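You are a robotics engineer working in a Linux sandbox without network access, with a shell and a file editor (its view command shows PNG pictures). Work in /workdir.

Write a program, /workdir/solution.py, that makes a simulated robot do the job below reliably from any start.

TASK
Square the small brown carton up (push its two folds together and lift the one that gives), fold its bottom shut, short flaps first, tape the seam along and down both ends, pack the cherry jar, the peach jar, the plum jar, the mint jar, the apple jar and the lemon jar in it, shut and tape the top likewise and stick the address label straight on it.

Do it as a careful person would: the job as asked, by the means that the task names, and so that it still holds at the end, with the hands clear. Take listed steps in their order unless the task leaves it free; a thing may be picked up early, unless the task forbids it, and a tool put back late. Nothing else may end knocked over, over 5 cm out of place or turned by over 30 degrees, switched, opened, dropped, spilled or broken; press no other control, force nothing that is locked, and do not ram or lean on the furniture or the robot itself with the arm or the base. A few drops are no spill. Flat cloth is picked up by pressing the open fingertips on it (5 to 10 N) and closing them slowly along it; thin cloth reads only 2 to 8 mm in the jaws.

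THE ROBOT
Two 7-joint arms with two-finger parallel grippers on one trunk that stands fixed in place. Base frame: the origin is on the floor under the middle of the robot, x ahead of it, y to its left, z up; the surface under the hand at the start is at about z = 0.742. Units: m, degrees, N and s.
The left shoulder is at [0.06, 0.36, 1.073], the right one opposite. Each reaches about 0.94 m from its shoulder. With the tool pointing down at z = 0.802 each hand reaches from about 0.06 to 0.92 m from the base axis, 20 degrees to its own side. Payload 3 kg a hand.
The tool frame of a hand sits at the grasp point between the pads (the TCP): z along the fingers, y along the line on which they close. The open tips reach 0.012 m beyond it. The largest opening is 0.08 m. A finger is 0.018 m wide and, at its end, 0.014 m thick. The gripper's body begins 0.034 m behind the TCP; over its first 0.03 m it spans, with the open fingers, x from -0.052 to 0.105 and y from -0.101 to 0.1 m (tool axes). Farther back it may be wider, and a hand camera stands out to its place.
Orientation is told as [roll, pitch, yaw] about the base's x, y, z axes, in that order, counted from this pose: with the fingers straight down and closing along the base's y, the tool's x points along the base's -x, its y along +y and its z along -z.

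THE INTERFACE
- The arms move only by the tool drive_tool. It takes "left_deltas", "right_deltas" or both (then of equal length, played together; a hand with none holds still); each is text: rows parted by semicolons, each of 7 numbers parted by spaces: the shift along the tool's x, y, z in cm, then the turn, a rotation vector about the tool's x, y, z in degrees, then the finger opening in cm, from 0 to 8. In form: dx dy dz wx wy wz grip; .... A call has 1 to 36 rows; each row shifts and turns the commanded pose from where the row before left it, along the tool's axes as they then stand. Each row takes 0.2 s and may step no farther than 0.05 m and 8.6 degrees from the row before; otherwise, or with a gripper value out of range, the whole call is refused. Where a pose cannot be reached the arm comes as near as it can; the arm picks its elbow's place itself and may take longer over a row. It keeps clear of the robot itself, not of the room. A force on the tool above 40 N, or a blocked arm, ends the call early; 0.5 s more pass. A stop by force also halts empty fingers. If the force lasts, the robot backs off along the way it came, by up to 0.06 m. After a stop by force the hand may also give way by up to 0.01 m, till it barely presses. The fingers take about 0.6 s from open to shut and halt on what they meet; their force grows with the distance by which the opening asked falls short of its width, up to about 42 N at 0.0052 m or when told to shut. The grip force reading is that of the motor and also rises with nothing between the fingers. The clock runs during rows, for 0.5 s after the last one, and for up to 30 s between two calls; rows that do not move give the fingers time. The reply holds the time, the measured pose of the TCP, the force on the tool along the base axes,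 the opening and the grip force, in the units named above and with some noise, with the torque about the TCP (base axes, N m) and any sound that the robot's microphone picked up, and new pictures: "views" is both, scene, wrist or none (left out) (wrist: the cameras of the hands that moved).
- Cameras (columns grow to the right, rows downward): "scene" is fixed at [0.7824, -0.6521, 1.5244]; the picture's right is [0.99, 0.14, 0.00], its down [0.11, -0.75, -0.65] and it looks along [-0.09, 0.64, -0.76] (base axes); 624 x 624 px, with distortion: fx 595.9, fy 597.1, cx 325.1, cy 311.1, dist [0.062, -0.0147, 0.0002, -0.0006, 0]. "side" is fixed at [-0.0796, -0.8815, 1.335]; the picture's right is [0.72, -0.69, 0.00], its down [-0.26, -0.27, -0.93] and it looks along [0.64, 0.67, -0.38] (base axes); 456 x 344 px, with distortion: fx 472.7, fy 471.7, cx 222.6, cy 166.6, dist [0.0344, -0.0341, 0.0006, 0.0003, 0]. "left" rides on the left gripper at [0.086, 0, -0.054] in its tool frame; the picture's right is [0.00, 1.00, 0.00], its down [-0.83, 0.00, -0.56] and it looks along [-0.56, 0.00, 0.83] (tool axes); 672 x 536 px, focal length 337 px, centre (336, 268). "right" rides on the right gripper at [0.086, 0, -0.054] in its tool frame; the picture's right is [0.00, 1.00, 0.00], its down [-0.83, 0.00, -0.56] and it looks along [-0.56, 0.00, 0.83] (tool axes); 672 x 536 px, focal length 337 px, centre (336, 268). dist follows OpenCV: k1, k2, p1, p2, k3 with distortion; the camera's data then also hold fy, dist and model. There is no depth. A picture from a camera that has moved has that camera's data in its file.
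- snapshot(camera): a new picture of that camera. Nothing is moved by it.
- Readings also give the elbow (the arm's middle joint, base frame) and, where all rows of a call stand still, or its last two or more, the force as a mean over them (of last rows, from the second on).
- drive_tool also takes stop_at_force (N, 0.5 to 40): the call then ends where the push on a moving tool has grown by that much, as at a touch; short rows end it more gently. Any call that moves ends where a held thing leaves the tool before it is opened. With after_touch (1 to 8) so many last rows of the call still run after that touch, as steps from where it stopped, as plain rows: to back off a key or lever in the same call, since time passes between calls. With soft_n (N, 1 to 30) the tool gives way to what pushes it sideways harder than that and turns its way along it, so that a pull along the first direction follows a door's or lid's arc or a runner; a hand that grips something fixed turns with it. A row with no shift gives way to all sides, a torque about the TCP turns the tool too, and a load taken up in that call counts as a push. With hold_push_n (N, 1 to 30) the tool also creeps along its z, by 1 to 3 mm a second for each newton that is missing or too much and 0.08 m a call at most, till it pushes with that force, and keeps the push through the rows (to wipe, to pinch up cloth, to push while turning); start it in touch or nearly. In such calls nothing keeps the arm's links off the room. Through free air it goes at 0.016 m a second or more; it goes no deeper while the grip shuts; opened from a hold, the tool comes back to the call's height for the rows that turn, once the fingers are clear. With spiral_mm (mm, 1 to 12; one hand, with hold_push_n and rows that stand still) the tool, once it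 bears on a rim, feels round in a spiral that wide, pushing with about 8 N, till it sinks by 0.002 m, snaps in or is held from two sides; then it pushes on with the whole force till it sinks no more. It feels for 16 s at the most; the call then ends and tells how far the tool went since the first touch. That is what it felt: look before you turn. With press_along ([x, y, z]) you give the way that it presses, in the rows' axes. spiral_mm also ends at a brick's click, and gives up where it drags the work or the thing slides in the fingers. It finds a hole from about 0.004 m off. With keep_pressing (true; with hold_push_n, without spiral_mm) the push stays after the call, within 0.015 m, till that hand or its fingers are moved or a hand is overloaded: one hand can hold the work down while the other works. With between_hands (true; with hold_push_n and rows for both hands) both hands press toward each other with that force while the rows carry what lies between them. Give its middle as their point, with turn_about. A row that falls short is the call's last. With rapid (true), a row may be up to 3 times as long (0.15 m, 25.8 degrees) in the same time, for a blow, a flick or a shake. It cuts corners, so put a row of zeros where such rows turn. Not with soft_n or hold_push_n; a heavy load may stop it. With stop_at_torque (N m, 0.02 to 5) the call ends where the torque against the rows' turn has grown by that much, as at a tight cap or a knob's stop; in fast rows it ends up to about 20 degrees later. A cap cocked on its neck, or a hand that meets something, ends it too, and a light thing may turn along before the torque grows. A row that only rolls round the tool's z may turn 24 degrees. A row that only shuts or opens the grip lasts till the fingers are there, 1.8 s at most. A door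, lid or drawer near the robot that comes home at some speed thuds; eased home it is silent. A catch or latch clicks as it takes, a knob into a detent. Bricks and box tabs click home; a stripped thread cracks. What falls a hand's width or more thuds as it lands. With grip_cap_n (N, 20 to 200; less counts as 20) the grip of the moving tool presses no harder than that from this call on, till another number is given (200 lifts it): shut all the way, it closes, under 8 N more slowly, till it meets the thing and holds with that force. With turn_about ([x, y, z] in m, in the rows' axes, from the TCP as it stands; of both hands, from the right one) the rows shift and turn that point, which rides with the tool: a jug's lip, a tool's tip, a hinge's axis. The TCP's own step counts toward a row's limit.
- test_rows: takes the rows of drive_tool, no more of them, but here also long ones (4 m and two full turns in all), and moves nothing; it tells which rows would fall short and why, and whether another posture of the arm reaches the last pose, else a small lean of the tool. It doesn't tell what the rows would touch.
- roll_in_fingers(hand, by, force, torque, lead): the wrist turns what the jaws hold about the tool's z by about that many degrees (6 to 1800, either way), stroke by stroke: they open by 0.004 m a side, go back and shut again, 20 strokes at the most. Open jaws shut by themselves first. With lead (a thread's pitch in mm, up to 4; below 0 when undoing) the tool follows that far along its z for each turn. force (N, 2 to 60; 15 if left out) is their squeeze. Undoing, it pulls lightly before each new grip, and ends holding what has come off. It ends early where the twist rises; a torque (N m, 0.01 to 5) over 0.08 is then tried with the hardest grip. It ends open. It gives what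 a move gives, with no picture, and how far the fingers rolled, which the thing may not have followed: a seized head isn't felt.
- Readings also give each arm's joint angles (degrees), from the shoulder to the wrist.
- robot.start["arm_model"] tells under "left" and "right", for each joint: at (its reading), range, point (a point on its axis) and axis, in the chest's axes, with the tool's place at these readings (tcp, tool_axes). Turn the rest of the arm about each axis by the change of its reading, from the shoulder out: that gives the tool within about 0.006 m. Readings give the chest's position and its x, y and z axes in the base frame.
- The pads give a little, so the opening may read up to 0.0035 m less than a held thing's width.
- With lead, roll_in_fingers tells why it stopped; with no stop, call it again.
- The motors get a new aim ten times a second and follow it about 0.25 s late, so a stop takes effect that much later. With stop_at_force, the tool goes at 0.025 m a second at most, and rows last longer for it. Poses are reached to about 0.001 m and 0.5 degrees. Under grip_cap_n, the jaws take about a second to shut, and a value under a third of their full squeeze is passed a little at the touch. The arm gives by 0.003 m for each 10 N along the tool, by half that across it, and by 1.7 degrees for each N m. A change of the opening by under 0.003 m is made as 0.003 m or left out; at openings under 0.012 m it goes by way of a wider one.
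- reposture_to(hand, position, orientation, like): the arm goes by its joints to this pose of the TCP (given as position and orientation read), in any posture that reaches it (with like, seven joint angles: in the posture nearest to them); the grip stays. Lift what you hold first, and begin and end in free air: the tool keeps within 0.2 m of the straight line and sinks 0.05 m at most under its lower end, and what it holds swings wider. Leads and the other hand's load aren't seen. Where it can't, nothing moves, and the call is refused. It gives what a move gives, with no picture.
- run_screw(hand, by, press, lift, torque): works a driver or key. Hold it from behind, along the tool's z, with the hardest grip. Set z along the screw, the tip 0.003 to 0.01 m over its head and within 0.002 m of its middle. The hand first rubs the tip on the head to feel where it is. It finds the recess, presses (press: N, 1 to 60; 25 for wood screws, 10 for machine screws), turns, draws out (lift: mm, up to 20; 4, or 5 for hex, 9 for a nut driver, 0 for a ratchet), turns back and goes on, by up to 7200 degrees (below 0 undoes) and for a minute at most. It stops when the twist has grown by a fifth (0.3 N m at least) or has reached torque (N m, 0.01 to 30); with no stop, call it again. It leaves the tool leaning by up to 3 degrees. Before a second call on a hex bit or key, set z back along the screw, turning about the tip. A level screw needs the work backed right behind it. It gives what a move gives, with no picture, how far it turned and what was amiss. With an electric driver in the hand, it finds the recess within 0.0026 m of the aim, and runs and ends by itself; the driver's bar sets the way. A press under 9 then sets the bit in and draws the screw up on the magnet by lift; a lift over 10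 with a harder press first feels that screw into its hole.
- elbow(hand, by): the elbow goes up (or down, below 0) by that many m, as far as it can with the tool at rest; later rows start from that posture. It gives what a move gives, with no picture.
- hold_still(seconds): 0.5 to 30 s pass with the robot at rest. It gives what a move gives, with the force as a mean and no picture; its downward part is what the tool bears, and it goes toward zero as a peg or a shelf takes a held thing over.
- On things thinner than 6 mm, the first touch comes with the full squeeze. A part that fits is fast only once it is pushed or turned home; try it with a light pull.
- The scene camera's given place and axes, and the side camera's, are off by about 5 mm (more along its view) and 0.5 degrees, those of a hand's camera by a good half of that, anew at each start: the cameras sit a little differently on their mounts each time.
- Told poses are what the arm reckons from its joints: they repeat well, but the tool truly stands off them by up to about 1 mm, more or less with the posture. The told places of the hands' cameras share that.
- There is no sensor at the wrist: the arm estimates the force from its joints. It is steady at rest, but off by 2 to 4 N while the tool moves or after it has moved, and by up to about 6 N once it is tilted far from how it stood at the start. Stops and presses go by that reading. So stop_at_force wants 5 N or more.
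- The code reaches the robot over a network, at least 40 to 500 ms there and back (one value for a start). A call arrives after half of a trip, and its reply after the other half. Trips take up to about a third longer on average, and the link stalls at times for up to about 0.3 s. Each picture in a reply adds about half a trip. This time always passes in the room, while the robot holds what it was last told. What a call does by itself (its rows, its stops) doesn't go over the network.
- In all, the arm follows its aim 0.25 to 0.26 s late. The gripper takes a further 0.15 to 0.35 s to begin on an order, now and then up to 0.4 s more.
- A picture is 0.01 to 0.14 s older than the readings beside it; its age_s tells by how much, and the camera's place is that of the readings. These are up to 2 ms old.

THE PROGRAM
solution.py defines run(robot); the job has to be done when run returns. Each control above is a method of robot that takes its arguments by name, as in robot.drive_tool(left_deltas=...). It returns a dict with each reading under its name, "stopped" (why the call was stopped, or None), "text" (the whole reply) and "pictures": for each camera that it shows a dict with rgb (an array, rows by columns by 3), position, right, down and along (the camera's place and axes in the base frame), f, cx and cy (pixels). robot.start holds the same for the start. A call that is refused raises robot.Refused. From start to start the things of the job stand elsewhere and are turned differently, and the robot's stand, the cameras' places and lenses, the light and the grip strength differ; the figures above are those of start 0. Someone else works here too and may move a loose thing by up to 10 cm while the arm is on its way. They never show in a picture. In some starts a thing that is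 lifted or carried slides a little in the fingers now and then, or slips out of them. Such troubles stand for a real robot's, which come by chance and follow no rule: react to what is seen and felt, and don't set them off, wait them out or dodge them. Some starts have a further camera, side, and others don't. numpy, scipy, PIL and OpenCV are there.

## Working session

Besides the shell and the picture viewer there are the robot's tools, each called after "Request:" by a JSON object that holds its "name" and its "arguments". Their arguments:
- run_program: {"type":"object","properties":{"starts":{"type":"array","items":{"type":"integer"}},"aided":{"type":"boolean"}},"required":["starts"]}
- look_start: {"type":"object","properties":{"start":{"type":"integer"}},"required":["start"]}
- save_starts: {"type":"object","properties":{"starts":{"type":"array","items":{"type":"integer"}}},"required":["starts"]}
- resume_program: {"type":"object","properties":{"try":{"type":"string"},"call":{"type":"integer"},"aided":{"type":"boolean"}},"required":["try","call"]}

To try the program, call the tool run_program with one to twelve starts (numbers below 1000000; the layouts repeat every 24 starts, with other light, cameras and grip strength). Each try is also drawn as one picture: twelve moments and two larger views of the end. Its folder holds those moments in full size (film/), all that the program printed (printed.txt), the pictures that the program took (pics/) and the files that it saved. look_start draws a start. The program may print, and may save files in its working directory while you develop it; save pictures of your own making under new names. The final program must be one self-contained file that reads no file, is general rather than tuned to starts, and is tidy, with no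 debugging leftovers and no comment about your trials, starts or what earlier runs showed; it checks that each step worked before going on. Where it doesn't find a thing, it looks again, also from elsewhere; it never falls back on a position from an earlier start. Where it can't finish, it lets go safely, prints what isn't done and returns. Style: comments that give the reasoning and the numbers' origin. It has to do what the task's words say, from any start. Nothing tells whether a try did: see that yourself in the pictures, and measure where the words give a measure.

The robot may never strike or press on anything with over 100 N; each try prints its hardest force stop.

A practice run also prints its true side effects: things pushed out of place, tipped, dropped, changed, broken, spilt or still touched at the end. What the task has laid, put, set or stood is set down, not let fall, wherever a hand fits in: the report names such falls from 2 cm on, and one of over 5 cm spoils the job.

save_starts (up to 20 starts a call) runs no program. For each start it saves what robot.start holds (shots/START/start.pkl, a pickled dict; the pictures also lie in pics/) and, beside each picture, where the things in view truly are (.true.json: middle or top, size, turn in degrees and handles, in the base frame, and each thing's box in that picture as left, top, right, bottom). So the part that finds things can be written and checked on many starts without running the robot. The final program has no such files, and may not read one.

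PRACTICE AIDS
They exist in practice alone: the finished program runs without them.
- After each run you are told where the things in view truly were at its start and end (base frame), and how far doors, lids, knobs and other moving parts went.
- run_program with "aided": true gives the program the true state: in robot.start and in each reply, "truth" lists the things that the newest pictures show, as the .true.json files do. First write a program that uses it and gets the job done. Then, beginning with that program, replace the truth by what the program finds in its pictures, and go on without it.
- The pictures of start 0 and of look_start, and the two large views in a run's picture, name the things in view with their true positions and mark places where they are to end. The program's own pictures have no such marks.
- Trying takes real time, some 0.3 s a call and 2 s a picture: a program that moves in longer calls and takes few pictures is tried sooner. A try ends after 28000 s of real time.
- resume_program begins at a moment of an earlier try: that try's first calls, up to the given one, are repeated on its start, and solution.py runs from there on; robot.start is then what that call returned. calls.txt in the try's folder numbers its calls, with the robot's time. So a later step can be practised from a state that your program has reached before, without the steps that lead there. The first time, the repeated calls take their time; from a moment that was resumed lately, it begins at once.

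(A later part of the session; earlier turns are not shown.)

View /workdir/runs/099_start151/film.png

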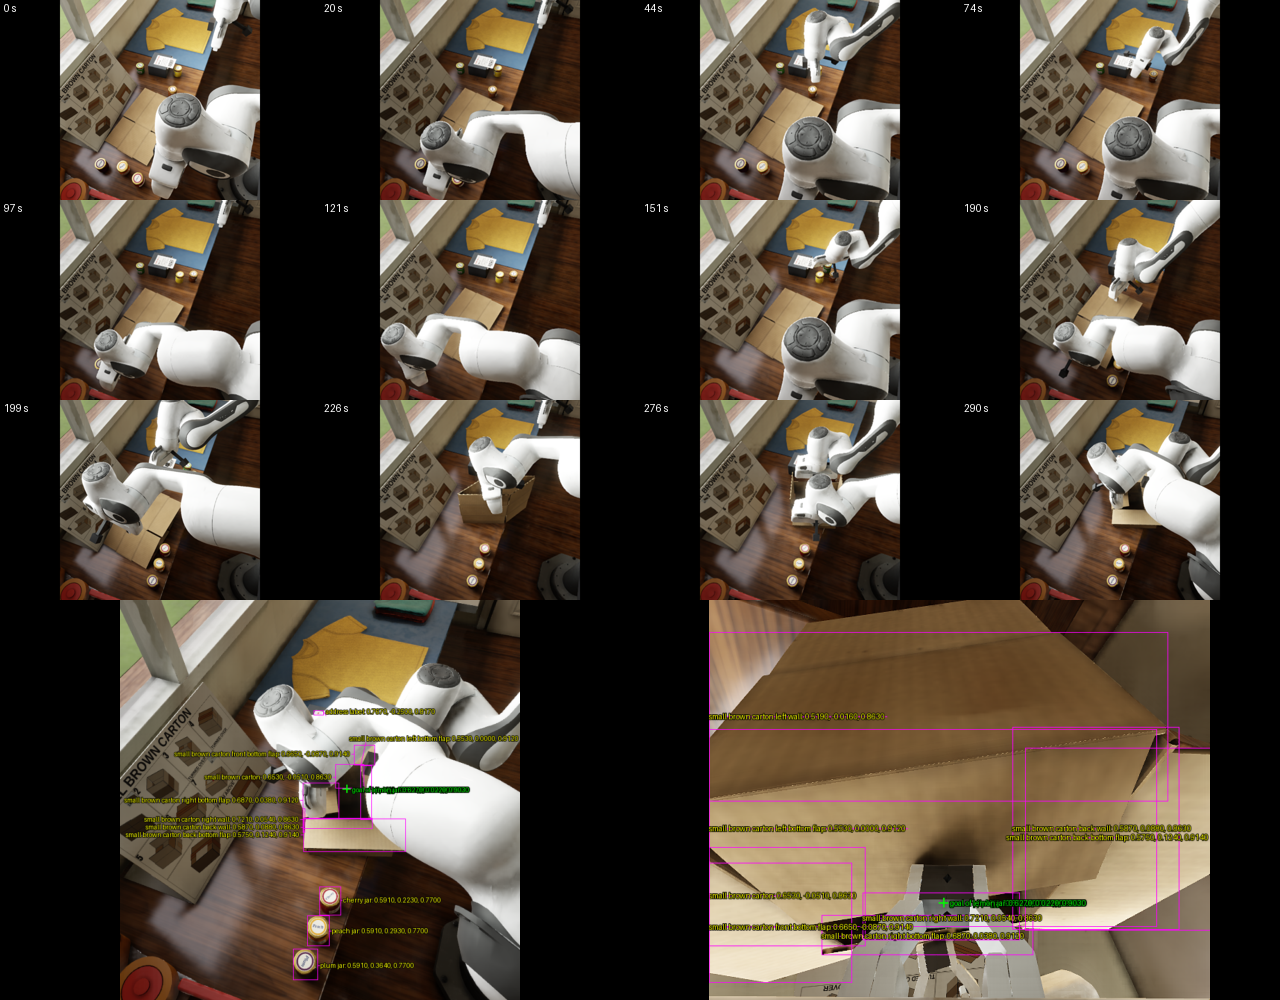

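```bash
cd /workdir; awk '/== STEP 4/,0' runs/099_start153/log.txt | sed 's/ q[-0-9,]*//g' | cut -c1-190 | head -92
```

```text
== STEP 4 fold the bottom shut (call 125, t 235)
126 fold_shut:1419 RP |r 0.470,-0.029,1.071 lag -0.1,0.1,0.0 F 2,1,-0 g80.1/0 
127 fold_shut:1420 RP |l 0.743,0.067,1.071 lag -0.1,-0.2,-0.4 F 2,1,0 g80.1/0 
128 fold_shut:1421  |l 0.743,0.067,0.972 lag 0.0,-0.4,0.5 F 2,-1,0 g0.0/16 |r 0.470,-0.030,0.972 lag 0.2,-0.1,0.2 F 1,0,1 g0.0/18 
129 fold_shut:1422  |l 0.664,0.030,0.907 lag 0.5,-0.4,2.3 F 2,0,4 g0.0/16 |r 0.553,0.004,0.906 lag 0.4,0.5,2.3 F -1,1,4 g0.0/18 
130 fold_shut:1423  |l 0.699,0.040,1.065 lag 0.8,0.1,0.1 F 2,-0,-1 g0.0/16 |r 0.518,-0.008,1.064 lag 0.3,-0.5,0.4 F 0,1,-0 g0.0/19 
131 side_views:1079  |l 0.570,0.141,1.059 lag 0.3,0.2,0.1 F 0,-0,-2 g79.8/0 |r 0.646,-0.108,1.059 lag 0.4,-0.6,0.4 F 0,1,-1 g80.1/0 
  LOC find_box:1068 top_outline 0.6062 0.0145 17.2 [-81.7 -79.7   0.2] share 0.75
      TRUTH box 0.6090 0.0155 0.8630 psi 17.2 age 0 ctn [0.632, -0.058, 0.863] y17.0 t90 ribo 61 babo -84 riwa 90 bawa 90 lebo 61 lewa 90 frbo -82
135 fold_shut:1430  |l 0.528,0.200,1.058 lag 0.3,0.4,-0.4 F 1,-0,1 g79.8/0 |r 0.629,-0.057,1.024 lag 0.3,0.1,0.3 F 0,-1,0 g80.1/0 
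136 fold_shut:1431  |r 0.629,-0.058,0.928 lag 0.1,-0.2,1.0 F 2,-0,3 g80.1/0 
137 fold_shut:1432  |r 0.629,-0.058,0.925 lag 0.2,-0.1,3.9 F -0,-1,8 g79.8/0 
138 fold_shut:1432  |r 0.629,-0.057,0.925 lag 0.1,0.2,6.6 F -2,-2,12 g79.8/0 
139 fold_long_flap:1456  |l 0.527,0.185,0.913 lag -0.1,0.4,-0.2 F 2,-0,-0 g79.8/0 
140 fold_long_flap:1457  |l 0.571,0.044,0.937 lag -0.3,1.8,1.8 F -1,5,3 g79.8/0 
141 fold_long_flap:1459  |l 0.572,0.042,0.925 lag 0.0,1.4,6.4 F -3,4,15 g79.8/0 
142 fold_shut:1434  |r 0.634,-0.077,0.974 lag -0.3,-0.1,0.2 F 0,-0,-1 g80.1/0 
143 side_views:1079  |r 0.645,-0.110,1.059 lag -0.1,-0.4,0.5 F 1,-0,-1 g80.1/0 
  LOC find_box:1068 top_outline 0.6186 0.0161 17.5 [ 90.  -85.6   6.8] share 1.00
      TRUTH box 0.6110 0.0145 0.8630 psi 18.9 age 7 ctn [0.635, -0.062, 0.863] y17.0 t90 ribo 90 babo 90 bawa 91 lebo 90 bato -0 lewa 89 frbo -82
146 fold_shut:1440  |l 0.584,0.041,0.924 lag 0.2,-1.8,6.7 F -1,1,12 g79.8/0 
147 fold_long_flap:1456  |r 0.709,-0.151,0.909 lag 0.5,-0.1,0.1 F 1,-1,-0 g80.1/0 
148 fold_long_flap:1457  |r 0.661,-0.003,0.940 lag 0.5,-0.9,2.6 F 2,-3,4 g79.8/0 
149 fold_long_flap:1459  |r 0.661,-0.001,0.926 lag 0.6,-0.7,3.8 F 2,-2,6 g80.1/0 
150 fold_shut:1442  |l 0.583,0.047,0.925 lag 0.2,-0.4,6.5 F -2,-0,13 g80.1/0 
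151 fold_shut:1446  |r 0.644,0.024,0.928 lag -1.5,1.4,3.3 F -2,-2,4 g80.1/0 
152 fold_shut:1447  |r 0.645,0.024,0.925 lag -1.5,1.4,9.8 F -6,-2,19 g79.8/0 
153 fold_shut:1449  |l 0.548,0.157,1.006 lag -0.3,0.2,0.7 F -0,-2,0 g79.8/0 
154 side_views:1079  |l 0.579,0.140,1.059 lag -0.7,-0.5,0.4 F 1,0,-1 g79.8/0 
  LOC find_box:1068 top_outline 0.6224 0.0175 17.9 [86.8 86.5  0.1] share 0.97
      TRUTH box 0.6215 0.0180 0.8630 psi 18.0 age 0 ctn [0.644, -0.055, 0.863] y18.0 t90 ribo 90 babo 90 riwa 89 bawa 91 lebo 90 lewa 89 frbo 90
    TRUTH box 0.6215 0.0180 0.8630 psi 18.0 age 0 ctn [0.644, -0.055, 0.863] y18.0 t90 ribo 90 babo 90 riwa 89 bawa 91 lebo 90 lewa 89 frbo 90
    cherr 0.592,0.325,0.770 peach 0.592,0.475,0.770 plum  0.792,0.257,0.770 mint  0.591,-0.365,0.770 apple 0.621,-0.304,0.770 lemon 0.728,-0.206,0.770 addre 0.754,-0.350,0.817 y-89.0 t0 red 
== STEP 5 tape the bottom (call 157, t 304)
158 grip_gun:1478 RP |l 0.709,0.363,0.982 lag -0.2,-0.7,0.8 F 1,0,-1 g79.8/0 
160 grip_gun:1478 RP |l 0.718,0.413,0.982 lag -0.2,-1.2,0.6 F 2,-0,-1 g79.8/0 
  LOC find_gun:1465 gun_outline 0.6677 0.4114 2.0 [0.011] share 0.84
162 grip_gun:1482  |l 0.718,0.414,0.840 lag -0.1,0.6,0.1 F 2,1,-1 g79.8/0 
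  LOC find_gun:1465 gun_outline 0.6691 0.4126 1.8 [0.011] share 1.00
164 grip_gun:1485  |l 0.719,0.414,0.780 lag -0.1,0.2,-0.1 F 2,-0,-0 g49.8/0 
165 grip_gun:1486  |l 0.719,0.415,0.766 lag 0.1,0.6,-0.1 F 0,-0,-0 g49.8/0 
166 grip_gun:1487  |l 0.719,0.415,0.760 lag 0.1,0.5,0.3 F 2,1,2 g49.8/0 
167 grip_gun:1488  |l 0.719,0.414,0.760 lag -0.1,0.3,-0.2 F 1,2,0 g21.9/24 
  HUB [266 274 270 266 264 260 250 390 252 256]
169 carry_gun:1506  |l 0.718,0.414,0.779 lag -0.7,-0.3,-0.8 F 2,-0,-5 g21.9/24 K0 ROL -0.5,0.2,-2.0 T0.61 
170 carry_gun:1507  |l 0.719,0.414,0.960 lag -0.3,0.3,0.4 F 2,1,-5 g21.9/24 K0 ROL -0.3,-0.1,-0.6 T0.46 
171 carry_gun:1508 RP |l 0.620,0.268,1.100 lag 0.3,0.2,0.3 F 0,0,-3 g21.9/24 
172 bring_gun:1519  |l 0.449,0.034,1.152 lag -0.1,0.3,-1.1 F 0,-0,-3 g21.9/24 K0 ROL 1.7,-0.0,-0.8 T-0.22 
  HUB [284 272 270 268 264 264 260 262 262 260]
174 roll:1539  |l 0.415,-0.061,1.024 lag 0.5,0.1,-0.4 F 1,-0,-3 g21.9/24 K0 ROL -0.0,0.4,-0.6 T-0.20 
175 roll:1539  |l 0.423,-0.059,1.024 lag 0.4,0.0,-0.4 F 1,-0,-3 g21.9/24 K0 ROL -0.1,0.4,-0.6 T-0.24 
176 roll_on_wall:1565  |l 0.428,-0.057,1.024 lag 0.3,-0.2,-0.3 F 0,-2,-2 g21.9/24 K0 ROL -0.2,0.2,-0.5 T-0.37 
177 roll_on_wall:1565  |l 0.434,-0.056,1.024 lag 0.3,-0.5,-0.6 F -2,-1,-4 g21.9/24 K0 ROL -1.5,-0.3,-1.4 T-0.12 
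178 roll_on_wall:1565  |l 0.437,-0.054,1.024 lag -0.8,-0.8,-0.7 F -5,-2,-3 g22.2/24 K0 ROL -3.8,-0.4,-2.0 T0.45 
179 roll:1539  |l 0.475,-0.042,1.037 lag -1.4,-0.7,-1.4 F -5,-3,-2 g26.7/24 K-13 ROL -6.7,-0.7,-2.5 T0.81 
180 roll:1539  |l 0.475,-0.042,1.047 lag -1.1,-0.6,-1.9 F -5,-1,-5 g26.7/24 K-13 ROL -6.2,0.1,-2.9 T0.83 
181 roll:1539  |l 0.476,-0.042,1.058 lag -1.1,-1.4,-1.5 F -5,-2,-4 g26.7/24 K-13 ROL -6.4,-0.8,-2.5 T0.56 heard: rip 
182 roll:1539  |l 0.476,-0.042,1.069 lag -0.8,-0.9,-1.4 F -4,-2,-5 g26.7/24 K-13 ROL -6.1,-0.7,-2.4 T0.72 
183 roll:1539  |l 0.477,-0.042,1.080 lag -1.2,-1.0,-0.4 F -4,-1,-3 g26.7/24 K-13 ROL -6.3,-0.4,-1.4 T0.70 heard: rip 
184 roll:1539  |l 0.431,-0.056,1.071 lag 0.2,0.0,-0.6 F 0,-1,-3 g21.9/24 K0 ROL 0.8,0.2,-0.2 T-0.30 
185 roll:1539  |l 0.531,-0.024,1.118 lag 0.2,-0.1,-1.0 F 0,-2,-1 g21.9/24 K0 ROL 0.9,0.1,-1.0 T-0.43 
186 lay_strip:1592  |l 0.531,-0.024,1.116 lag -0.3,-0.2,-0.4 F 0,-1,-1 g21.9/24 K0 ROL 0.4,0.2,-0.4 T-0.46 
187 lay_strip:1592  |l 0.532,-0.023,1.115 lag 0.4,0.3,1.2 F 1,-1,5 g21.9/24 K0 ROL 1.7,-0.1,1.2 T-0.34 heard: rip 
188 lay_strip:1592  |l 0.531,-0.023,1.115 lag 0.0,0.4,2.0 F 1,-1,8 g21.9/24 K0 ROL 1.5,0.2,2.0 T-0.37 
189 roll:1539  |l 0.552,-0.016,1.115 lag -0.9,0.5,2.2 F -0,-2,6 g21.9/24 K0 ROL -1.5,0.8,2.2 T-0.24 heard: rip 
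190 pin_carton:1544  |r 0.643,-0.049,0.932 lag -0.3,-1.3,1.0 F 1,-0,-0 g80.1/0 
191 pin_carton:1545  |r 0.644,-0.049,0.925 lag 0.7,-1.1,8.0 F -2,-2,17 g80.1/0 
192 roll:1539  |l 0.837,0.076,1.061 lag -0.1,0.7,0.6 F -0,-1,1 g22.2/24 K0 ROL -0.3,1.0,1.0 T-0.13 heard: rip, rip, rip, rip, rip 
193 roll:1539  |l 0.870,0.086,1.052 lag -0.2,0.3,-0.2 F 2,-2,-2 g21.9/23 K0 ROL 0.1,0.0,-0.5 T-0.48 
194 roll:1539  |l 0.873,0.087,1.037 lag -0.2,0.5,-0.3 F 2,0,-2 g21.9/24 K0 ROL 0.2,0.2,-0.6 T-0.43 
195 roll_on_wall:1565  |l 0.869,0.086,1.038 lag 0.1,0.7,0.1 F 1,-1,-3 g21.9/24 K0 ROL 0.6,0.3,-0.2 T-0.29 
196 roll_on_wall:1565  |l 0.866,0.085,1.037 lag 0.7,1.2,-0.0 F 2,-1,-2 g21.9/24 K0 ROL 2.3,0.8,-1.3 T-0.75 
197 roll_on_wall:1565  |l 0.863,0.085,1.037 lag 0.6,1.1,-0.4 F 3,-1,-1 g22.2/24 K0 ROL 2.6,0.5,-2.1 T-0.87 
198 roll:1539  |l 0.864,0.085,1.038 lag 1.4,1.5,0.1 F 6,-0,-2 g27.0/24 K13 ROL 5.3,0.2,-3.3 T-1.41 heard: rip, rip 
199 roll:1539  |l 0.864,0.085,1.027 lag 0.8,1.4,0.1 F 5,1,-0 g27.0/25 K13 ROL 4.5,0.0,-3.0 T-1.36 
200 roll:1539  |l 0.864,0.085,1.017 lag 0.9,1.3,0.3 F 6,0,0 g27.0/24 K13 ROL 4.5,-0.0,-2.8 T-1.28 heard: rip 
201 roll:1539  |l 0.864,0.085,1.006 lag 1.2,1.4,-0.3 F 4,-1,-1 g27.0/24 K13 ROL 4.8,-0.1,-3.4 T-1.26 
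202 roll:1539  |l 0.864,0.085,0.995 lag 1.0,1.2,-0.1 F 6,1,-1 g27.0/24 K13 ROL 4.5,-0.2,-3.2 T-1.25 
203 roll:1539  |l 0.851,0.081,1.006 lag 0.5,1.4,-0.1 F 3,-0,-2 g27.0/24 K13 ROL 2.2,1.4,-1.1 T-1.18 
204 roll:1539  |l 0.841,0.077,1.012 lag 0.0,0.8,-0.0 F 2,-1,-2 g27.0/24 K13 ROL 1.4,0.2,-0.8 T-0.78 heard: snap 
205 roll:1539  |l 0.802,0.065,1.135 lag -0.5,0.7,0.7 F 0,0,-3 g26.4/24 K13 ROL -0.1,0.2,0.7 T-0.59 
206 roll:1539  |l 0.612,0.107,1.178 lag -0.3,-0.6,-0.4 F -1,-0,-3 g21.9/24 K13 ROL -0.8,-0.3,-0.4 T-0.47 
207 put_gun_back:1528  |l 0.620,0.267,1.100 lag 0.0,-0.6,-0.2 F 2,1,-3 g21.9/24 K13 ROL -1.6,-0.5,-2.3 T0.51 
208 put_gun_back:1529 RP |l 0.715,0.413,0.959 lag 0.6,-0.9,-0.7 F 2,0,-5 g21.9/24 
209 put_gun_back:1530  |l 0.714,0.414,0.780 lag -0.5,0.3,0.5 F 1,1,-4 g21.9/24 K13 ROL -0.6,0.2,0.6 T0.73 
210 put_gun_back:1531  |l 0.714,0.414,0.761 lag -0.3,-0.3,0.6 F 2,1,-6 g21.9/24 K13 ROL -0.6,-0.4,0.4 T0.66 
211 put_gun_back:1532  |l 0.714,0.414,0.761 lag -0.5,-0.3,1.0 F 3,2,-1 g50.1/0 K13 ROL -0.8,-0.4,1.1 T0.35 
212 put_gun_back:1534  |l 0.713,0.415,0.961 lag -0.9,0.7,0.5 F 2,2,-2 g50.1/0 
213 taped:1613  |r 0.643,-0.049,1.019 lag 0.1,-1.0,1.2 F 1,0,-0 g80.1/0 
214 flank:982 RP |r 0.665,-0.116,1.068 lag -0.4,-0.3,-0.4 F 0,-0,-1 g80.1/0 
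215 flank:982 RP |l 0.579,0.150,1.069 lag -0.1,-0.3,0.6 F 1,0,-0 g50.1/0 
216 side_views:1079  |l 0.583,0.141,1.058 lag 0.7,-0.3,-0.2 F 2,0,-0 g80.1/0 |r 0.662,-0.106,1.058 lag 0.0,-0.0,-0.1 F -0,-0,0 g80.1/0 
```

```bash
cd /workdir; awk '/== STEP 1/,/== STEP 2/' runs/099_start147/log.txt | cut -c1-200 | awk '/^(5[5-9]|[6-9][0-9]) /||/JARS/' | head -50; cat sim.py
```

```text
  JARS che 0.2,0.6
  JARS min 1.0,1.2
  JARS pea 0.1,0.9
55 set_down:1278  |l 0.722,0.244,0.879 lag -0.5,0.4,-1.2 F -1,0,-1 g45.8/29 q6,34,5,99,-4,47,2 
56 swing_to:1224  |l 0.588,0.369,0.879 lag -0.6,0.0,-0.6 F -0,-0,-0 g45.8/29 q5,14,-6,132,3,34,36 
57 set_down:1281  |l 0.589,0.369,0.799 lag -0.4,0.4,-0.6 F -0,0,1 g45.8/29 q4,25,-4,131,5,24,34 
58 set_down:1282  |l 0.589,0.369,0.790 lag 0.3,0.1,-0.1 F 1,1,1 g45.8/29 q4,27,-4,130,5,23,34 
59 set_down:1283  |l 0.589,0.369,0.790 lag 0.3,0.0,-0.1 F 0,1,2 g63.6/0 q4,27,-4,130,5,23,34 
60 set_down:1284  |l 0.589,0.369,0.790 lag 0.3,0.0,-0.1 F 0,1,2 g63.6/0 q4,27,-4,130,5,23,34 
61 set_aside:1267  |l 0.589,0.369,0.932 lag -0.5,0.3,0.1 F -0,1,1 g63.6/0 q6,8,-6,131,1,41,36 
62 withdraw:974  |l 0.588,0.369,0.980 lag -0.6,0.5,-0.3 F -0,0,1 g63.6/0 q6,3,-6,129,0,48,37 
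63 withdraw:976 RP |l 0.519,0.372,1.070 lag -0.6,-0.5,0.1 F -1,-0,0 g63.6/0 q0,-15,-2,135,-0,60,-1 
64 take_jar:1229  |r 0.520,-0.360,1.070 lag 0.2,0.3,0.1 F 2,-2,1 g64.0/0 q-3,-15,3,135,1,60,-1 
65 swing_to:1224  |r 0.933,-0.306,0.932 lag 0.2,-0.2,0.5 F 1,0,0 g64.0/0 q-21,64,37,65,-51,18,-164 
66 take_jar:1238  |r 0.933,-0.305,0.858 lag 0.3,0.5,0.3 F 2,-0,-1 g64.0/0 q-18,72,33,60,-52,14,-163 
  JARS app 0.6,0.3
68 take_jar:1244  |r 0.935,-0.306,0.796 lag 2.0,-0.6,6.3 F 1,-0,0 g64.0/0 q-16,82,32,52,-51,11,-166 STOP stopped in row 8 (right hand): the arm was blocked (forearm on something outside); the commande
69 take_jar:1251  |r 0.934,-0.306,0.796 lag -0.1,-0.1,0.0 F 1,-0,-0 g64.0/0 q-16,82,32,52,-51,11,-166 
70 take_jar:1253  |r 0.932,-0.306,0.838 lag -0.5,0.0,-1.9 F 2,-1,-0 g64.0/0 q-18,74,32,59,-52,13,-164 
71 take_jar:1255  |r 0.933,-0.305,0.930 lag 0.1,0.3,-2.1 F 4,0,-1 g64.0/0 q-21,64,36,66,-50,18,-164 
72 swing_to:1224  |r 0.932,-0.306,0.931 lag -0.2,-0.1,-1.2 F 1,-1,0 g64.0/0 q-21,65,38,64,-47,24,-167 
73 take_jar:1238  |r 0.932,-0.306,0.857 lag -0.9,-0.5,-1.3 F 2,-0,-1 g64.0/0 q-18,72,34,60,-49,19,-167 
  JARS app 0.7,0.2
75 take_jar:1244  |r 0.932,-0.306,0.789 lag -0.7,-0.7,-1.2 F 2,-1,0 g64.0/0 q-15,82,33,51,-48,17,-169 
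76 take_jar:1245  |r 0.932,-0.306,0.789 lag -0.7,-0.5,-1.1 F 2,-1,0 g46.0/29 q-15,82,33,51,-48,17,-169 
77 take_jar:1248  |r 0.933,-0.306,0.808 lag -0.1,-0.4,-1.6 F 2,1,-3 g46.0/29 q-16,79,33,54,-48,18,-168 
78 set_down:1278  |r 0.932,-0.306,0.878 lag -0.6,-0.3,-2.2 F 2,0,-2 g46.0/29 q-19,70,35,61,-48,20,-167 
79 swing_to:1224  |r 0.589,-0.301,0.879 lag 0.1,0.0,-1.0 F -0,-1,-2 g46.0/30 q0,29,-3,107,28,78,28 
80 set_down:1281  |r 0.588,-0.301,0.799 lag -0.9,-0.1,-0.8 F 0,-0,1 g46.0/29 q0,38,-2,106,30,71,25 
81 set_down:1282  |r 0.588,-0.302,0.789 lag -0.9,-0.4,-1.0 F 0,-1,-0 g46.0/29 q0,39,-2,105,30,70,24 
82 set_down:1283  |r 0.588,-0.302,0.789 lag -0.9,-0.4,-1.0 F 0,-1,1 g63.8/0 q0,39,-2,105,30,70,24 
83 set_down:1284  |r 0.588,-0.302,0.789 lag -0.9,-0.4,-1.0 F 0,-1,1 g63.8/0 q0,39,-2,105,30,70,24 
84 set_aside:1267  |r 0.589,-0.302,0.931 lag -0.2,-1.0,-1.2 F 0,0,-0 g63.8/0 q-0,24,-3,107,27,82,31 
85 look_at_lying:1053  |l 0.520,0.373,1.070 lag 0.1,-0.3,0.1 F -0,1,1 g63.6/0 q0,-15,-2,135,-0,60,-1 |r 0.588,-0.302,0.931 lag -0.8,-0.4,-1.1 F -0,-0,0 g63.8/0 q-0,24,-3,107,27,82,31 
86 look_at_lying:1057 RP |r 0.666,-0.159,0.982 lag -0.1,0.3,0.4 F 0,-1,-1 g63.8/0 q4,19,12,110,13,47,14 
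87 look_at_lying:1057 RP |l 0.707,0.158,0.983 lag -0.2,-0.2,0.5 F -1,2,2 g63.6/0 q15,27,2,94,-1,59,-79 
88 look_at_lying:1058  |l 0.707,0.158,0.982 lag 0.0,0.1,0.2 F -1,1,2 g79.8/0 q15,28,2,93,-1,59,-79 |r 0.667,-0.160,0.982 lag 0.2,-0.2,0.3 F 1,-0,-0 g79.8/0 q4,19,12,110,14,47,14 
  JARS min -0.1,1.1
92 open_by_folds:1317  |l 0.715,0.211,0.771 lag 0.1,-0.0,-0.2 F -0,1,1 g0.0/21 q10,46,2,97,3,37,-88 |r 0.667,-0.150,0.788 lag -0.6,-0.2,-0.1 F 1,-1,-0 g79.8/0 q6,40,12,109,14,27,10 
93 open_by_folds:1318  |l 0.715,0.211,0.757 lag 0.4,0.2,0.5 F -0,0,1 g0.0/22 q10,48,3,96,3,36,-88 |r 0.668,-0.150,0.773 lag -0.2,0.0,-0.1 F 2,1,3 g79.8/0 q6,42,12,108,14,26,10 
94 open_by_folds:1319  |l 0.713,0.196,0.756 lag 1.9,11.5,-0.6 F 2,20,2 g0.0/22 q12,48,2,96,2,36,-86 |r 0.672,-0.134,0.772 lag 1.0,-10.8,-0.9 F -3,-21,1 g80.0/1 q9,43,11,106,12,27,13 
95 open_by_folds:1324  |l 0.712,0.195,0.756 lag -0.2,3.1,-1.2 F 1,6,0 g0.0/22 q14,48,-0,95,0,37,-83 |r 0.674,-0.111,0.851 lag 1.0,-3.5,0.2 F -0,-7,1 g80.0/0 q10,34,11,107,12,34,17 
96 open_by_folds:1329  |l 0.720,0.240,0.760 lag 1.6,5.3,3.0 F 2,9,6 g0.0/22 q10,47,-0,96,2,36,-88 |r 0.691,0.014,0.918 lag 1.1,-3.2,5.6 F -2,-6,10 g80.0/0 q21,38,10,89,7,45,31 
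97 open_by_folds:1330  |l 0.719,0.249,0.757 lag -0.5,0.2,0.1 F -1,1,0 g0.0/21 q11,47,-1,97,1,36,-88 |r 0.689,0.003,0.918 lag 1.2,-1.1,5.5 F 2,-2,8 g79.8/0 q20,37,10,91,8,44,29 
98 open_by_folds:1331  |l 0.715,0.208,0.757 lag 0.4,0.2,0.0 F 0,2,1 g0.0/22 q12,48,1,96,2,36,-86 |r 0.669,-0.139,0.819 lag 0.1,-0.5,-0.5 F 1,0,1 g79.8/0 q7,36,12,109,14,30,12 
99 square_up:1302  |l 0.717,0.228,0.761 lag -0.1,0.0,-0.6 F -1,0,1 g0.0/22 q10,47,1,96,2,37,-88 |r 0.667,-0.160,0.824 lag -0.0,-1.0,-0.3 F 2,2,1 g79.8/0 q5,35,12,111,14,30,10 
  JARS min -0.2,1.2
"""offline kinematic stand-in for the robot: postures, reach, arm-arm and arm-wall clearance"""
import numpy as np, kin
from kin import Rot,Arm,rot
from scipy.spatial import cKDTree
R0=np.diag([-1.,1,-1])
def boxpts(x,y,z,d=0.008):
    g=[np.linspace(a,b,max(2,int((b-a)/d)+1)) for a,b in(x,y,z)]
    P=np.stack(np.meshgrid(*g,indexing='ij'),-1).reshape(-1,3)
    on=np.zeros(len(P),bool)
    for i in range(3): on|=(P[:,i]==g[i][0])|(P[:,i]==g[i][-1])
    return P[on]
def _body():
    B=boxpts((-.031,.031),(-.1,.1),(-.1,-.034)); B[:,0]*=np.interp(abs(B[:,1]),[0.03,0.1],[1,0.65])
    a=np.linspace(0,6.28,24); W=np.array([[.045*np.cos(t),.045*np.sin(t),z] for t in a for z in np.arange(-.2,-.1,.012)])
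    return np.vstack([B,boxpts((-.052,-.028),(-.016,.016),(-.077,-.04)),boxpts((.079,.105),(-.013,.013),(-.075,-.049)),boxpts((.03,.08),(-.01,.01),(-.085,-.07)),W])
BODY=_body()
def fingers(g):
    F=boxpts((-.009,.009),(0,1),(-.034,.012),0.006); F=F[(F[:,1]==0)|(F[:,1]==1)]; F[:,1]=g/2+F[:,1]*np.interp(F[:,2],[-.02,.008],[.026,.014])
    return np.vstack([F,F*[1,-1,1]])
def links(A,q):
    p,R,P,Ax=A.fk(q,True); S=[]
    for a,b,r in((1,2,.06),(2,3,.06)):
        for t in np.linspace(0,1,7): S.append([*(P[a]+(P[b]-P[a])*t),r])
    sg=1 if A.h=='right' else -1; f=-sg*Ax[4]; y=Ax[5]*sg
    for k in(-.055,0,.055): S.append([*(P[3]+Ax[3]*k),.055])
    for t,k,r in((.34,0,.058),(.3,0,.058),(.25,0,.058),(.2,.02,.055),(.15,.05,.045),(.1,.075,.04),(.05,.085,.042),(0,.08,.05),(0,.04,.048),(0,0,.048)): S.append([*(P[4]+f*t+y*k),r])
    for t in(.03,.07,.11,.14): S.append([*(P[6]-R[:,2]*t),.047])
    return np.array(S),p,R,P
class Fake:
    def __init__(s,start=kin.S,wall=0.53,q=None):
        s.A={h:Arm(h,start) for h in('left','right')}; s.q={h:np.array(q[h] if q else start[h+'_joint angles'],float) for h in s.A}
        s.g={h:0.08 for h in s.A}; s.cmd={h:s.A[h].fk(s.q[h]) for h in s.A}; s.wall=wall; s.start=s.reply(); s.extra=None; s.env=None; s.n=0; s.verbose=True
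    def reply(s):
        r={'stopped':None,'text':'','clock':0,'pictures':{}}
        for h in s.A:
            p,R=s.cmd[h]; r[h+'_position']=list(np.round(p,4)); r[h+'_orientation']=list(Rot.from_matrix(R@R0.T).as_euler('xyz',degrees=True))
            r[h+'_wrist_force']=r[h+'_torque']=[0,0,0]; r[h+'_opening']=s.g[h]; r[h+'_grip_force']=23; r[h+'_joint angles']=list(s.q[h]); r[h+'_elbow']=list(s.A[h].fk(s.q[h],True)[2][3])
        return r
    def measure(s,m):
        L={h:links(s.A[h],s.q[h]) for h in s.A}; H={h:np.vstack([BODY,fingers(s.g[h])])@L[h][2].T+L[h][1] for h in s.A}
        if s.extra is not None: H['left']=np.vstack([H['left'],s.extra@L['left'][2].T+L['left'][1]])
        l,r=L['left'][0],L['right'][0]
        d=min((np.linalg.norm(l[:,None,:3]-r[None,:,:3],axis=2)-l[:,3:]-r[:,3]).min(),(cKDTree(H['left']).query(r[:,:3])[0]-r[:,3]).min(),(cKDTree(H['right']).query(l[:,:3])[0]-l[:,3]).min(),cKDTree(H['left']).query(H['right'][::2])[0].min())
        v={'arms':d,'wall':s.wall-max((l[7:,1]+l[7:,3]).max(),H['left'][:,1].max())}
        for h in s.A:
            v[h[0]+'lim']=np.minimum(s.q[h]-s.A[h].lim[:,0],s.A[h].lim[:,1]-s.q[h]).min()/1000; v[h[0]+'q4']=s.q[h][3]/1000; v[h[0]+'q6']=s.q[h][5]/1000
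            v[h[0]+'z']=min(H[h][:len(BODY),2].min(),(L[h][0][:,2]-L[h][0][:,3]).min())-0.742
            if s.env: v[h[0]+'env']=s.env(H[h][:len(BODY)])
        for k in v: m[k]=min(m.get(k,9),v[k])
    def say(s,m,tag):
        s.n+=1
        if s.verbose: print('%3d'%s.n,tag,' '.join('%s %d'%(k,v*1000) for k,v in m.items() if k in('arms','wall') or (k[0] in tag and v<{'lim':.012,'q4':.055,'q6':.012,'z':.08,'env':.02}[k[1:]])),*[h[0]+str(np.round(s.q[h]).astype(int).tolist()).replace(' ','') for h in s.A if h[0] in tag])
    def drive_tool(s,left_deltas=None,right_deltas=None,**k):
        rows={h:[[float(v) for v in r.split()] for r in d.split(';')] for h,d in(('left',left_deltas),('right',right_deltas)) if d}; m={}; bad=''
        for i in range(len(next(iter(rows.values())))):
            for h in rows:
                r=rows[h][i]; p,R=s.cmd[h]
                for t in(.5,1):
                    c=(p+R@np.array(r[:3])/100*t,R@Rot.from_rotvec(np.array(r[3:6])*t,degrees=True).as_matrix())
                    s.q[h],ok=s.A[h].ik(*c,s.q[h])
                s.cmd[h]=c; s.g[h]=r[6]/100
                if not ok and h not in bad: bad+=' FAIL %s ROW %d'%(h,i)
            s.measure(m)
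        s.say(m,''.join(h[0] for h in rows)+bad.upper()); return s.reply()
    def elbow(s,hand,by):
        A=s.A[hand]; q=s.q[hand]; z0=A.fk(q,True)[2][3][2]; m={}
        for _ in range(150):
            p,R,P,Ax=A.fk(q,True); n=np.linalg.svd(np.vstack([np.cross(Ax,p-P).T,Ax.T]))[2][-1]
            c=[A.ik(*s.cmd[hand],q+sg*2*n)[0] for sg in(1,-1)]; zs=[A.fk(x,True)[2][3][2]*np.sign(by) for x in c]; i=int(np.argmax(zs))
            if zs[i]<=P[3][2]*np.sign(by)+1e-5 or abs(P[3][2]-z0)>=abs(by): break
            q=c[i]
        s.q[hand]=q; s.measure(m); s.say(m,hand[0]+' ELBOW'); return s.reply()
    def reposture_to(s,hand,position,orientation,like):
        c=(np.array(position),kin.rpy(*orientation)); q,ok=s.A[hand].ik(*c,np.array(like,float),pull=np.array(like,float)); q0=s.q[hand]; m={}
        for t in np.linspace(0,1,10): s.q[hand]=q0+(q-q0)*t; s.measure(m)
        s.cmd[hand]=c; s.say(m,hand[0]+' REPOST'+('' if ok else ' FAIL')); return s.reply()
    def hold_still(s,seconds): return s.reply()
    def snapshot(s,camera): return {'pictures':{camera:None}}

GUN=np.vstack([boxpts((-.11,.015),(-.011,.011),(-.018,.018)),boxpts((.0,.125),(-.045,.015),(.022,.028)),np.array([[.081+.051*np.cos(t),-.023+.051*np.sin(t),z] for t in np.linspace(0,6.28,30) for z in(-.026,0,.022)]),boxpts((.125,.194),(.01,.047),(-.027,.028))])
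_c,_s=np.cos(np.radians(17)),np.sin(np.radians(17)); GUN=(GUN-[0,0,.011])@np.array([[_c,0,_s],[0,1,0],[-_s,0,_c]])
def clear(ql,qr,extra=None,g=(0.022,0.08)):
    f=Fake(q={'left':ql,'right':qr}); f.extra=extra; f.g={'left':g[0],'right':g[1]}; m={}; f.measure(m); return round(m['arms']*1000),round(m['wall']*1000)
def why(ql,qr,g=(0.08,0.08),extra=None):
    A={h:Arm(h) for h in('left','right')}; q={'left':np.array(ql,float),'right':np.array(qr,float)}; g=dict(zip(A,g))
    L={h:links(A[h],q[h]) for h in A}; T={h:np.vstack([BODY,fingers(g[h])]) for h in A}
    if extra is not None: T['left']=np.vstack([T['left'],extra])
    H={h:T[h]@L[h][2].T+L[h][1] for h in A}; l,r=L['left'][0],L['right'][0]
    D=np.linalg.norm(l[:,None,:3]-r[None,:,:3],axis=2)-l[:,3:]-r[:,3]; print('link-link %d'%(D.min()*1000),np.unravel_index(D.argmin(),D.shape),end='; ')
    for a,b,S in(('left','right',r),('right','left',l)):
        d,i=cKDTree(H[a]).query(S[:,:3]); d=d-S[:,3]; k=d.argmin(); print(a,'hand',T[a][i[k]].round(3),'-link',k,'%d'%(d[k]*1000),end='; ')
    d,i=cKDTree(H['left']).query(H['right']); k=d.argmin(); print('hands %d'%(d[k]*1000),T['left'][i[k]].round(3),T['right'][k].round(3))
```

```bash
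cd /workdir; grep -l "left the tool" runs/*/log.txt | while read f; do grep -H "left the tool" $f | sed -E 's#runs/##; s#/log.txt##; s/ lag.*g([0-9.]+)\/.*STOP(.{0,40}).*/ \1 \2/' | grep -v TROUBLE| cut -c1-120; done
```

```text
052_start7:76 take_jar:971  |r 0.900,-0.192,0.822 lag -0.2,-0.1,-0.5 F 1,-2,1 g34.7 q16,72,-6,47,-12,42,40 STOP stopped 
058_start17:50 swing_to:963  |l 0.656,0.300,0.878 lag 67.0,-20.6,-1.5 F -1,-0,0 g17.3 q-2,24,8,117,-6,40,-17 STOP stoppe
078_start101:452 fetch_gun:1367  |l 0.713,0.304,1.018 0.0  stopped in row 4 (left hand): the held 
078_start106:182 fetch_gun:1366  |l 0.693,0.468,0.903 0.0  stopped in row 5 (left hand): the held 
078_start96:367 pack_jar:1573  |l 0.651,0.393,0.892 0.0  stopped in row 3 (left hand): the held 
078_start97:52 set_aside:1141  |l 0.719,0.382,0.844 14.7  stopped in row 2 (left hand): the held 
078_start97:91 set_aside:1141  |r 0.901,-0.146,0.880 30.2  stopped in row 3 (right hand): the held
078_start98:295 pack_jar:1573  |r 0.661,-0.288,0.927 0.0  stopped in row 4 (right hand): the held
078_start98:306 pack_jar:1573  |r 0.684,-0.326,0.933 35.1  stopped in row 4 (right hand): the held
081_start101:453 fetch_gun:1401 RP |l 0.766,0.316,1.004 0.0  stopped (left hand): the held thing lef
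081_start101:472 fetch_gun:1400  |l 0.739,0.286,0.907 0.0  stopped in row 5 (left hand): the held 
083_start112:295 pack_jar:1618  |l 0.752,0.373,0.830 0.0  stopped in row 1 (left hand): the held 
083_start112:305 take_jar:1151  |l 0.753,0.377,0.822 26.6  stopped in row 4 (left hand): the held 
083_start114:83 set_aside:1175  |r 0.887,-0.179,0.888 0.0  stopped in row 3 (right hand): the held
083_start114:374 pack_jar:1618  |r 0.645,-0.244,0.907 0.0  stopped in row 4 (right hand): the held
083_start115:311 pack_jar:1618  |l 0.588,0.379,0.913 12.2  stopped in row 4 (left hand): the held 
083_start115:371 take_jar:1151  |r 0.589,-0.368,0.822 35.1  stopped in row 4 (right hand): the held
083_start116:298 take_jar:1151  |l 0.824,0.292,0.822 34.6  stopped in row 4 (left hand): the held 
086_start116:22   |l 0.629,0.261,0.904 0.0  stopped in row 4 (left hand): the held 
086_start116:skip cherry stopped in row 4 (left hand): the held thing left the tool; the commanded pose is now the measu
086_start2:68   |r 0.658,-0.287,0.903 3.4  stopped in row 4 (right hand): the held
086_start2:skip mint stopped in row 4 (right hand): the held thing left the tool; the commanded pose is now the measured
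```

```bash
cd /workdir; wc -l src/*.py; cat src/a_base.py
```

```text
   107 src/a_base.py
   383 src/b_see.py
   198 src/c_arms.py
   114 src/d_room.py
   141 src/e_poses.py
   942 src/f_job.py
  1885 total
"""Squares up a flat carton, tapes it, packs six jars in it, shuts it and labels it.

Units are metres and degrees, finger openings in moves are in cm. All is found with the two hand
cameras; contact is felt as lag, the distance by which a compliant arm stays behind its aim.
"""
import warnings
from contextlib import suppress
from functools import partial
from itertools import product

import cv2
import numpy as np
from scipy.optimize import least_squares, linear_sum_assignment
from scipy.spatial.transform import Rotation

warnings.filterwarnings("ignore")  # gimbal lock of level hands, means over hidden pixels

X, Y, Z = np.eye(3)
HANDS = ("left", "right")
SIDE = {"left": 1, "right": -1}
TABLE = 0.742  # height of the work surface, from the robot's description
TIP = 0.012    # the fingertips reach this far beyond the TCP

# Sizes of the things, as they measure in the pictures.
HALF_L, HALF_W = 0.107, 0.0765  # from the carton's middle to the middle of its walls
WALL_H, FLAP, CARD = 0.09, 0.076, 0.003
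JAR_R, JAR_H = 0.023, 0.056
LID_RING = 0.0146               # radius of the coloured ring on a lid
LABEL_L, LABEL_W = 0.114, 0.076
LABEL_Z = TABLE + 0.075         # the label lies on top of its feeder


class Trouble(Exception):
    """A step did not work."""


class Slipped(Trouble):
    """A held thing left the fingers."""


class Jolted(Trouble):
    """The force on a hand stopped the arms."""


class Cramped(Trouble):
    """The hand does not get at a jar."""


def other(hand):
    return HANDS[hand == "left"]


def vec(*values):
    return np.array(values, float)


def sin(angle):
    return np.sin(np.radians(angle))


def cos(angle):
    return np.cos(np.radians(angle))


def norm(v):
    return np.linalg.norm(v, axis=-1)


def turn(axis, angle):
    return Rotation.from_rotvec(np.asarray(axis, float) / norm(axis) * np.radians(angle)).as_matrix()


DOWN = np.diag([-1.0, 1.0, -1.0])  # the tool's axes at orientation [0, 0, 0]


def down(yaw=0.0, roll=0.0, pitch=0.0):
    """Fingers down and turned by yaw, then leant about the base's x (roll) and y (pitch)."""
    return turn(Y, pitch) @ turn(X, roll) @ turn(Z, yaw) @ DOWN


def box_corners(xs, ys, zs):
    return np.array([(x, y, z) for x in xs for y in ys for z in zs], float)


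class Frame:
    """A level frame: a runs along the heading, n to its left, h up."""

    def __init__(self, x, y, heading, z):
        self.origin, self.heading = vec(x, y, z), heading
        self.axes = turn(Z, heading)
        self.along, self.left = self.axes[:, 0], self.axes[:, 1]

    def at(self, a, n, h=0.0):
        return self.origin + self.axes @ vec(a, n, h)

    def world(self, points):
        return self.origin + points @ self.axes.T

    def local(self, points):
        return (points - self.origin) @ self.axes

    def down(self, yaw=0.0, roll=0.0, pitch=0.0):
        return self.axes @ down(yaw, roll, pitch)

    @property
    def pose(self):
        return vec(*self.origin[:2], self.heading)
```

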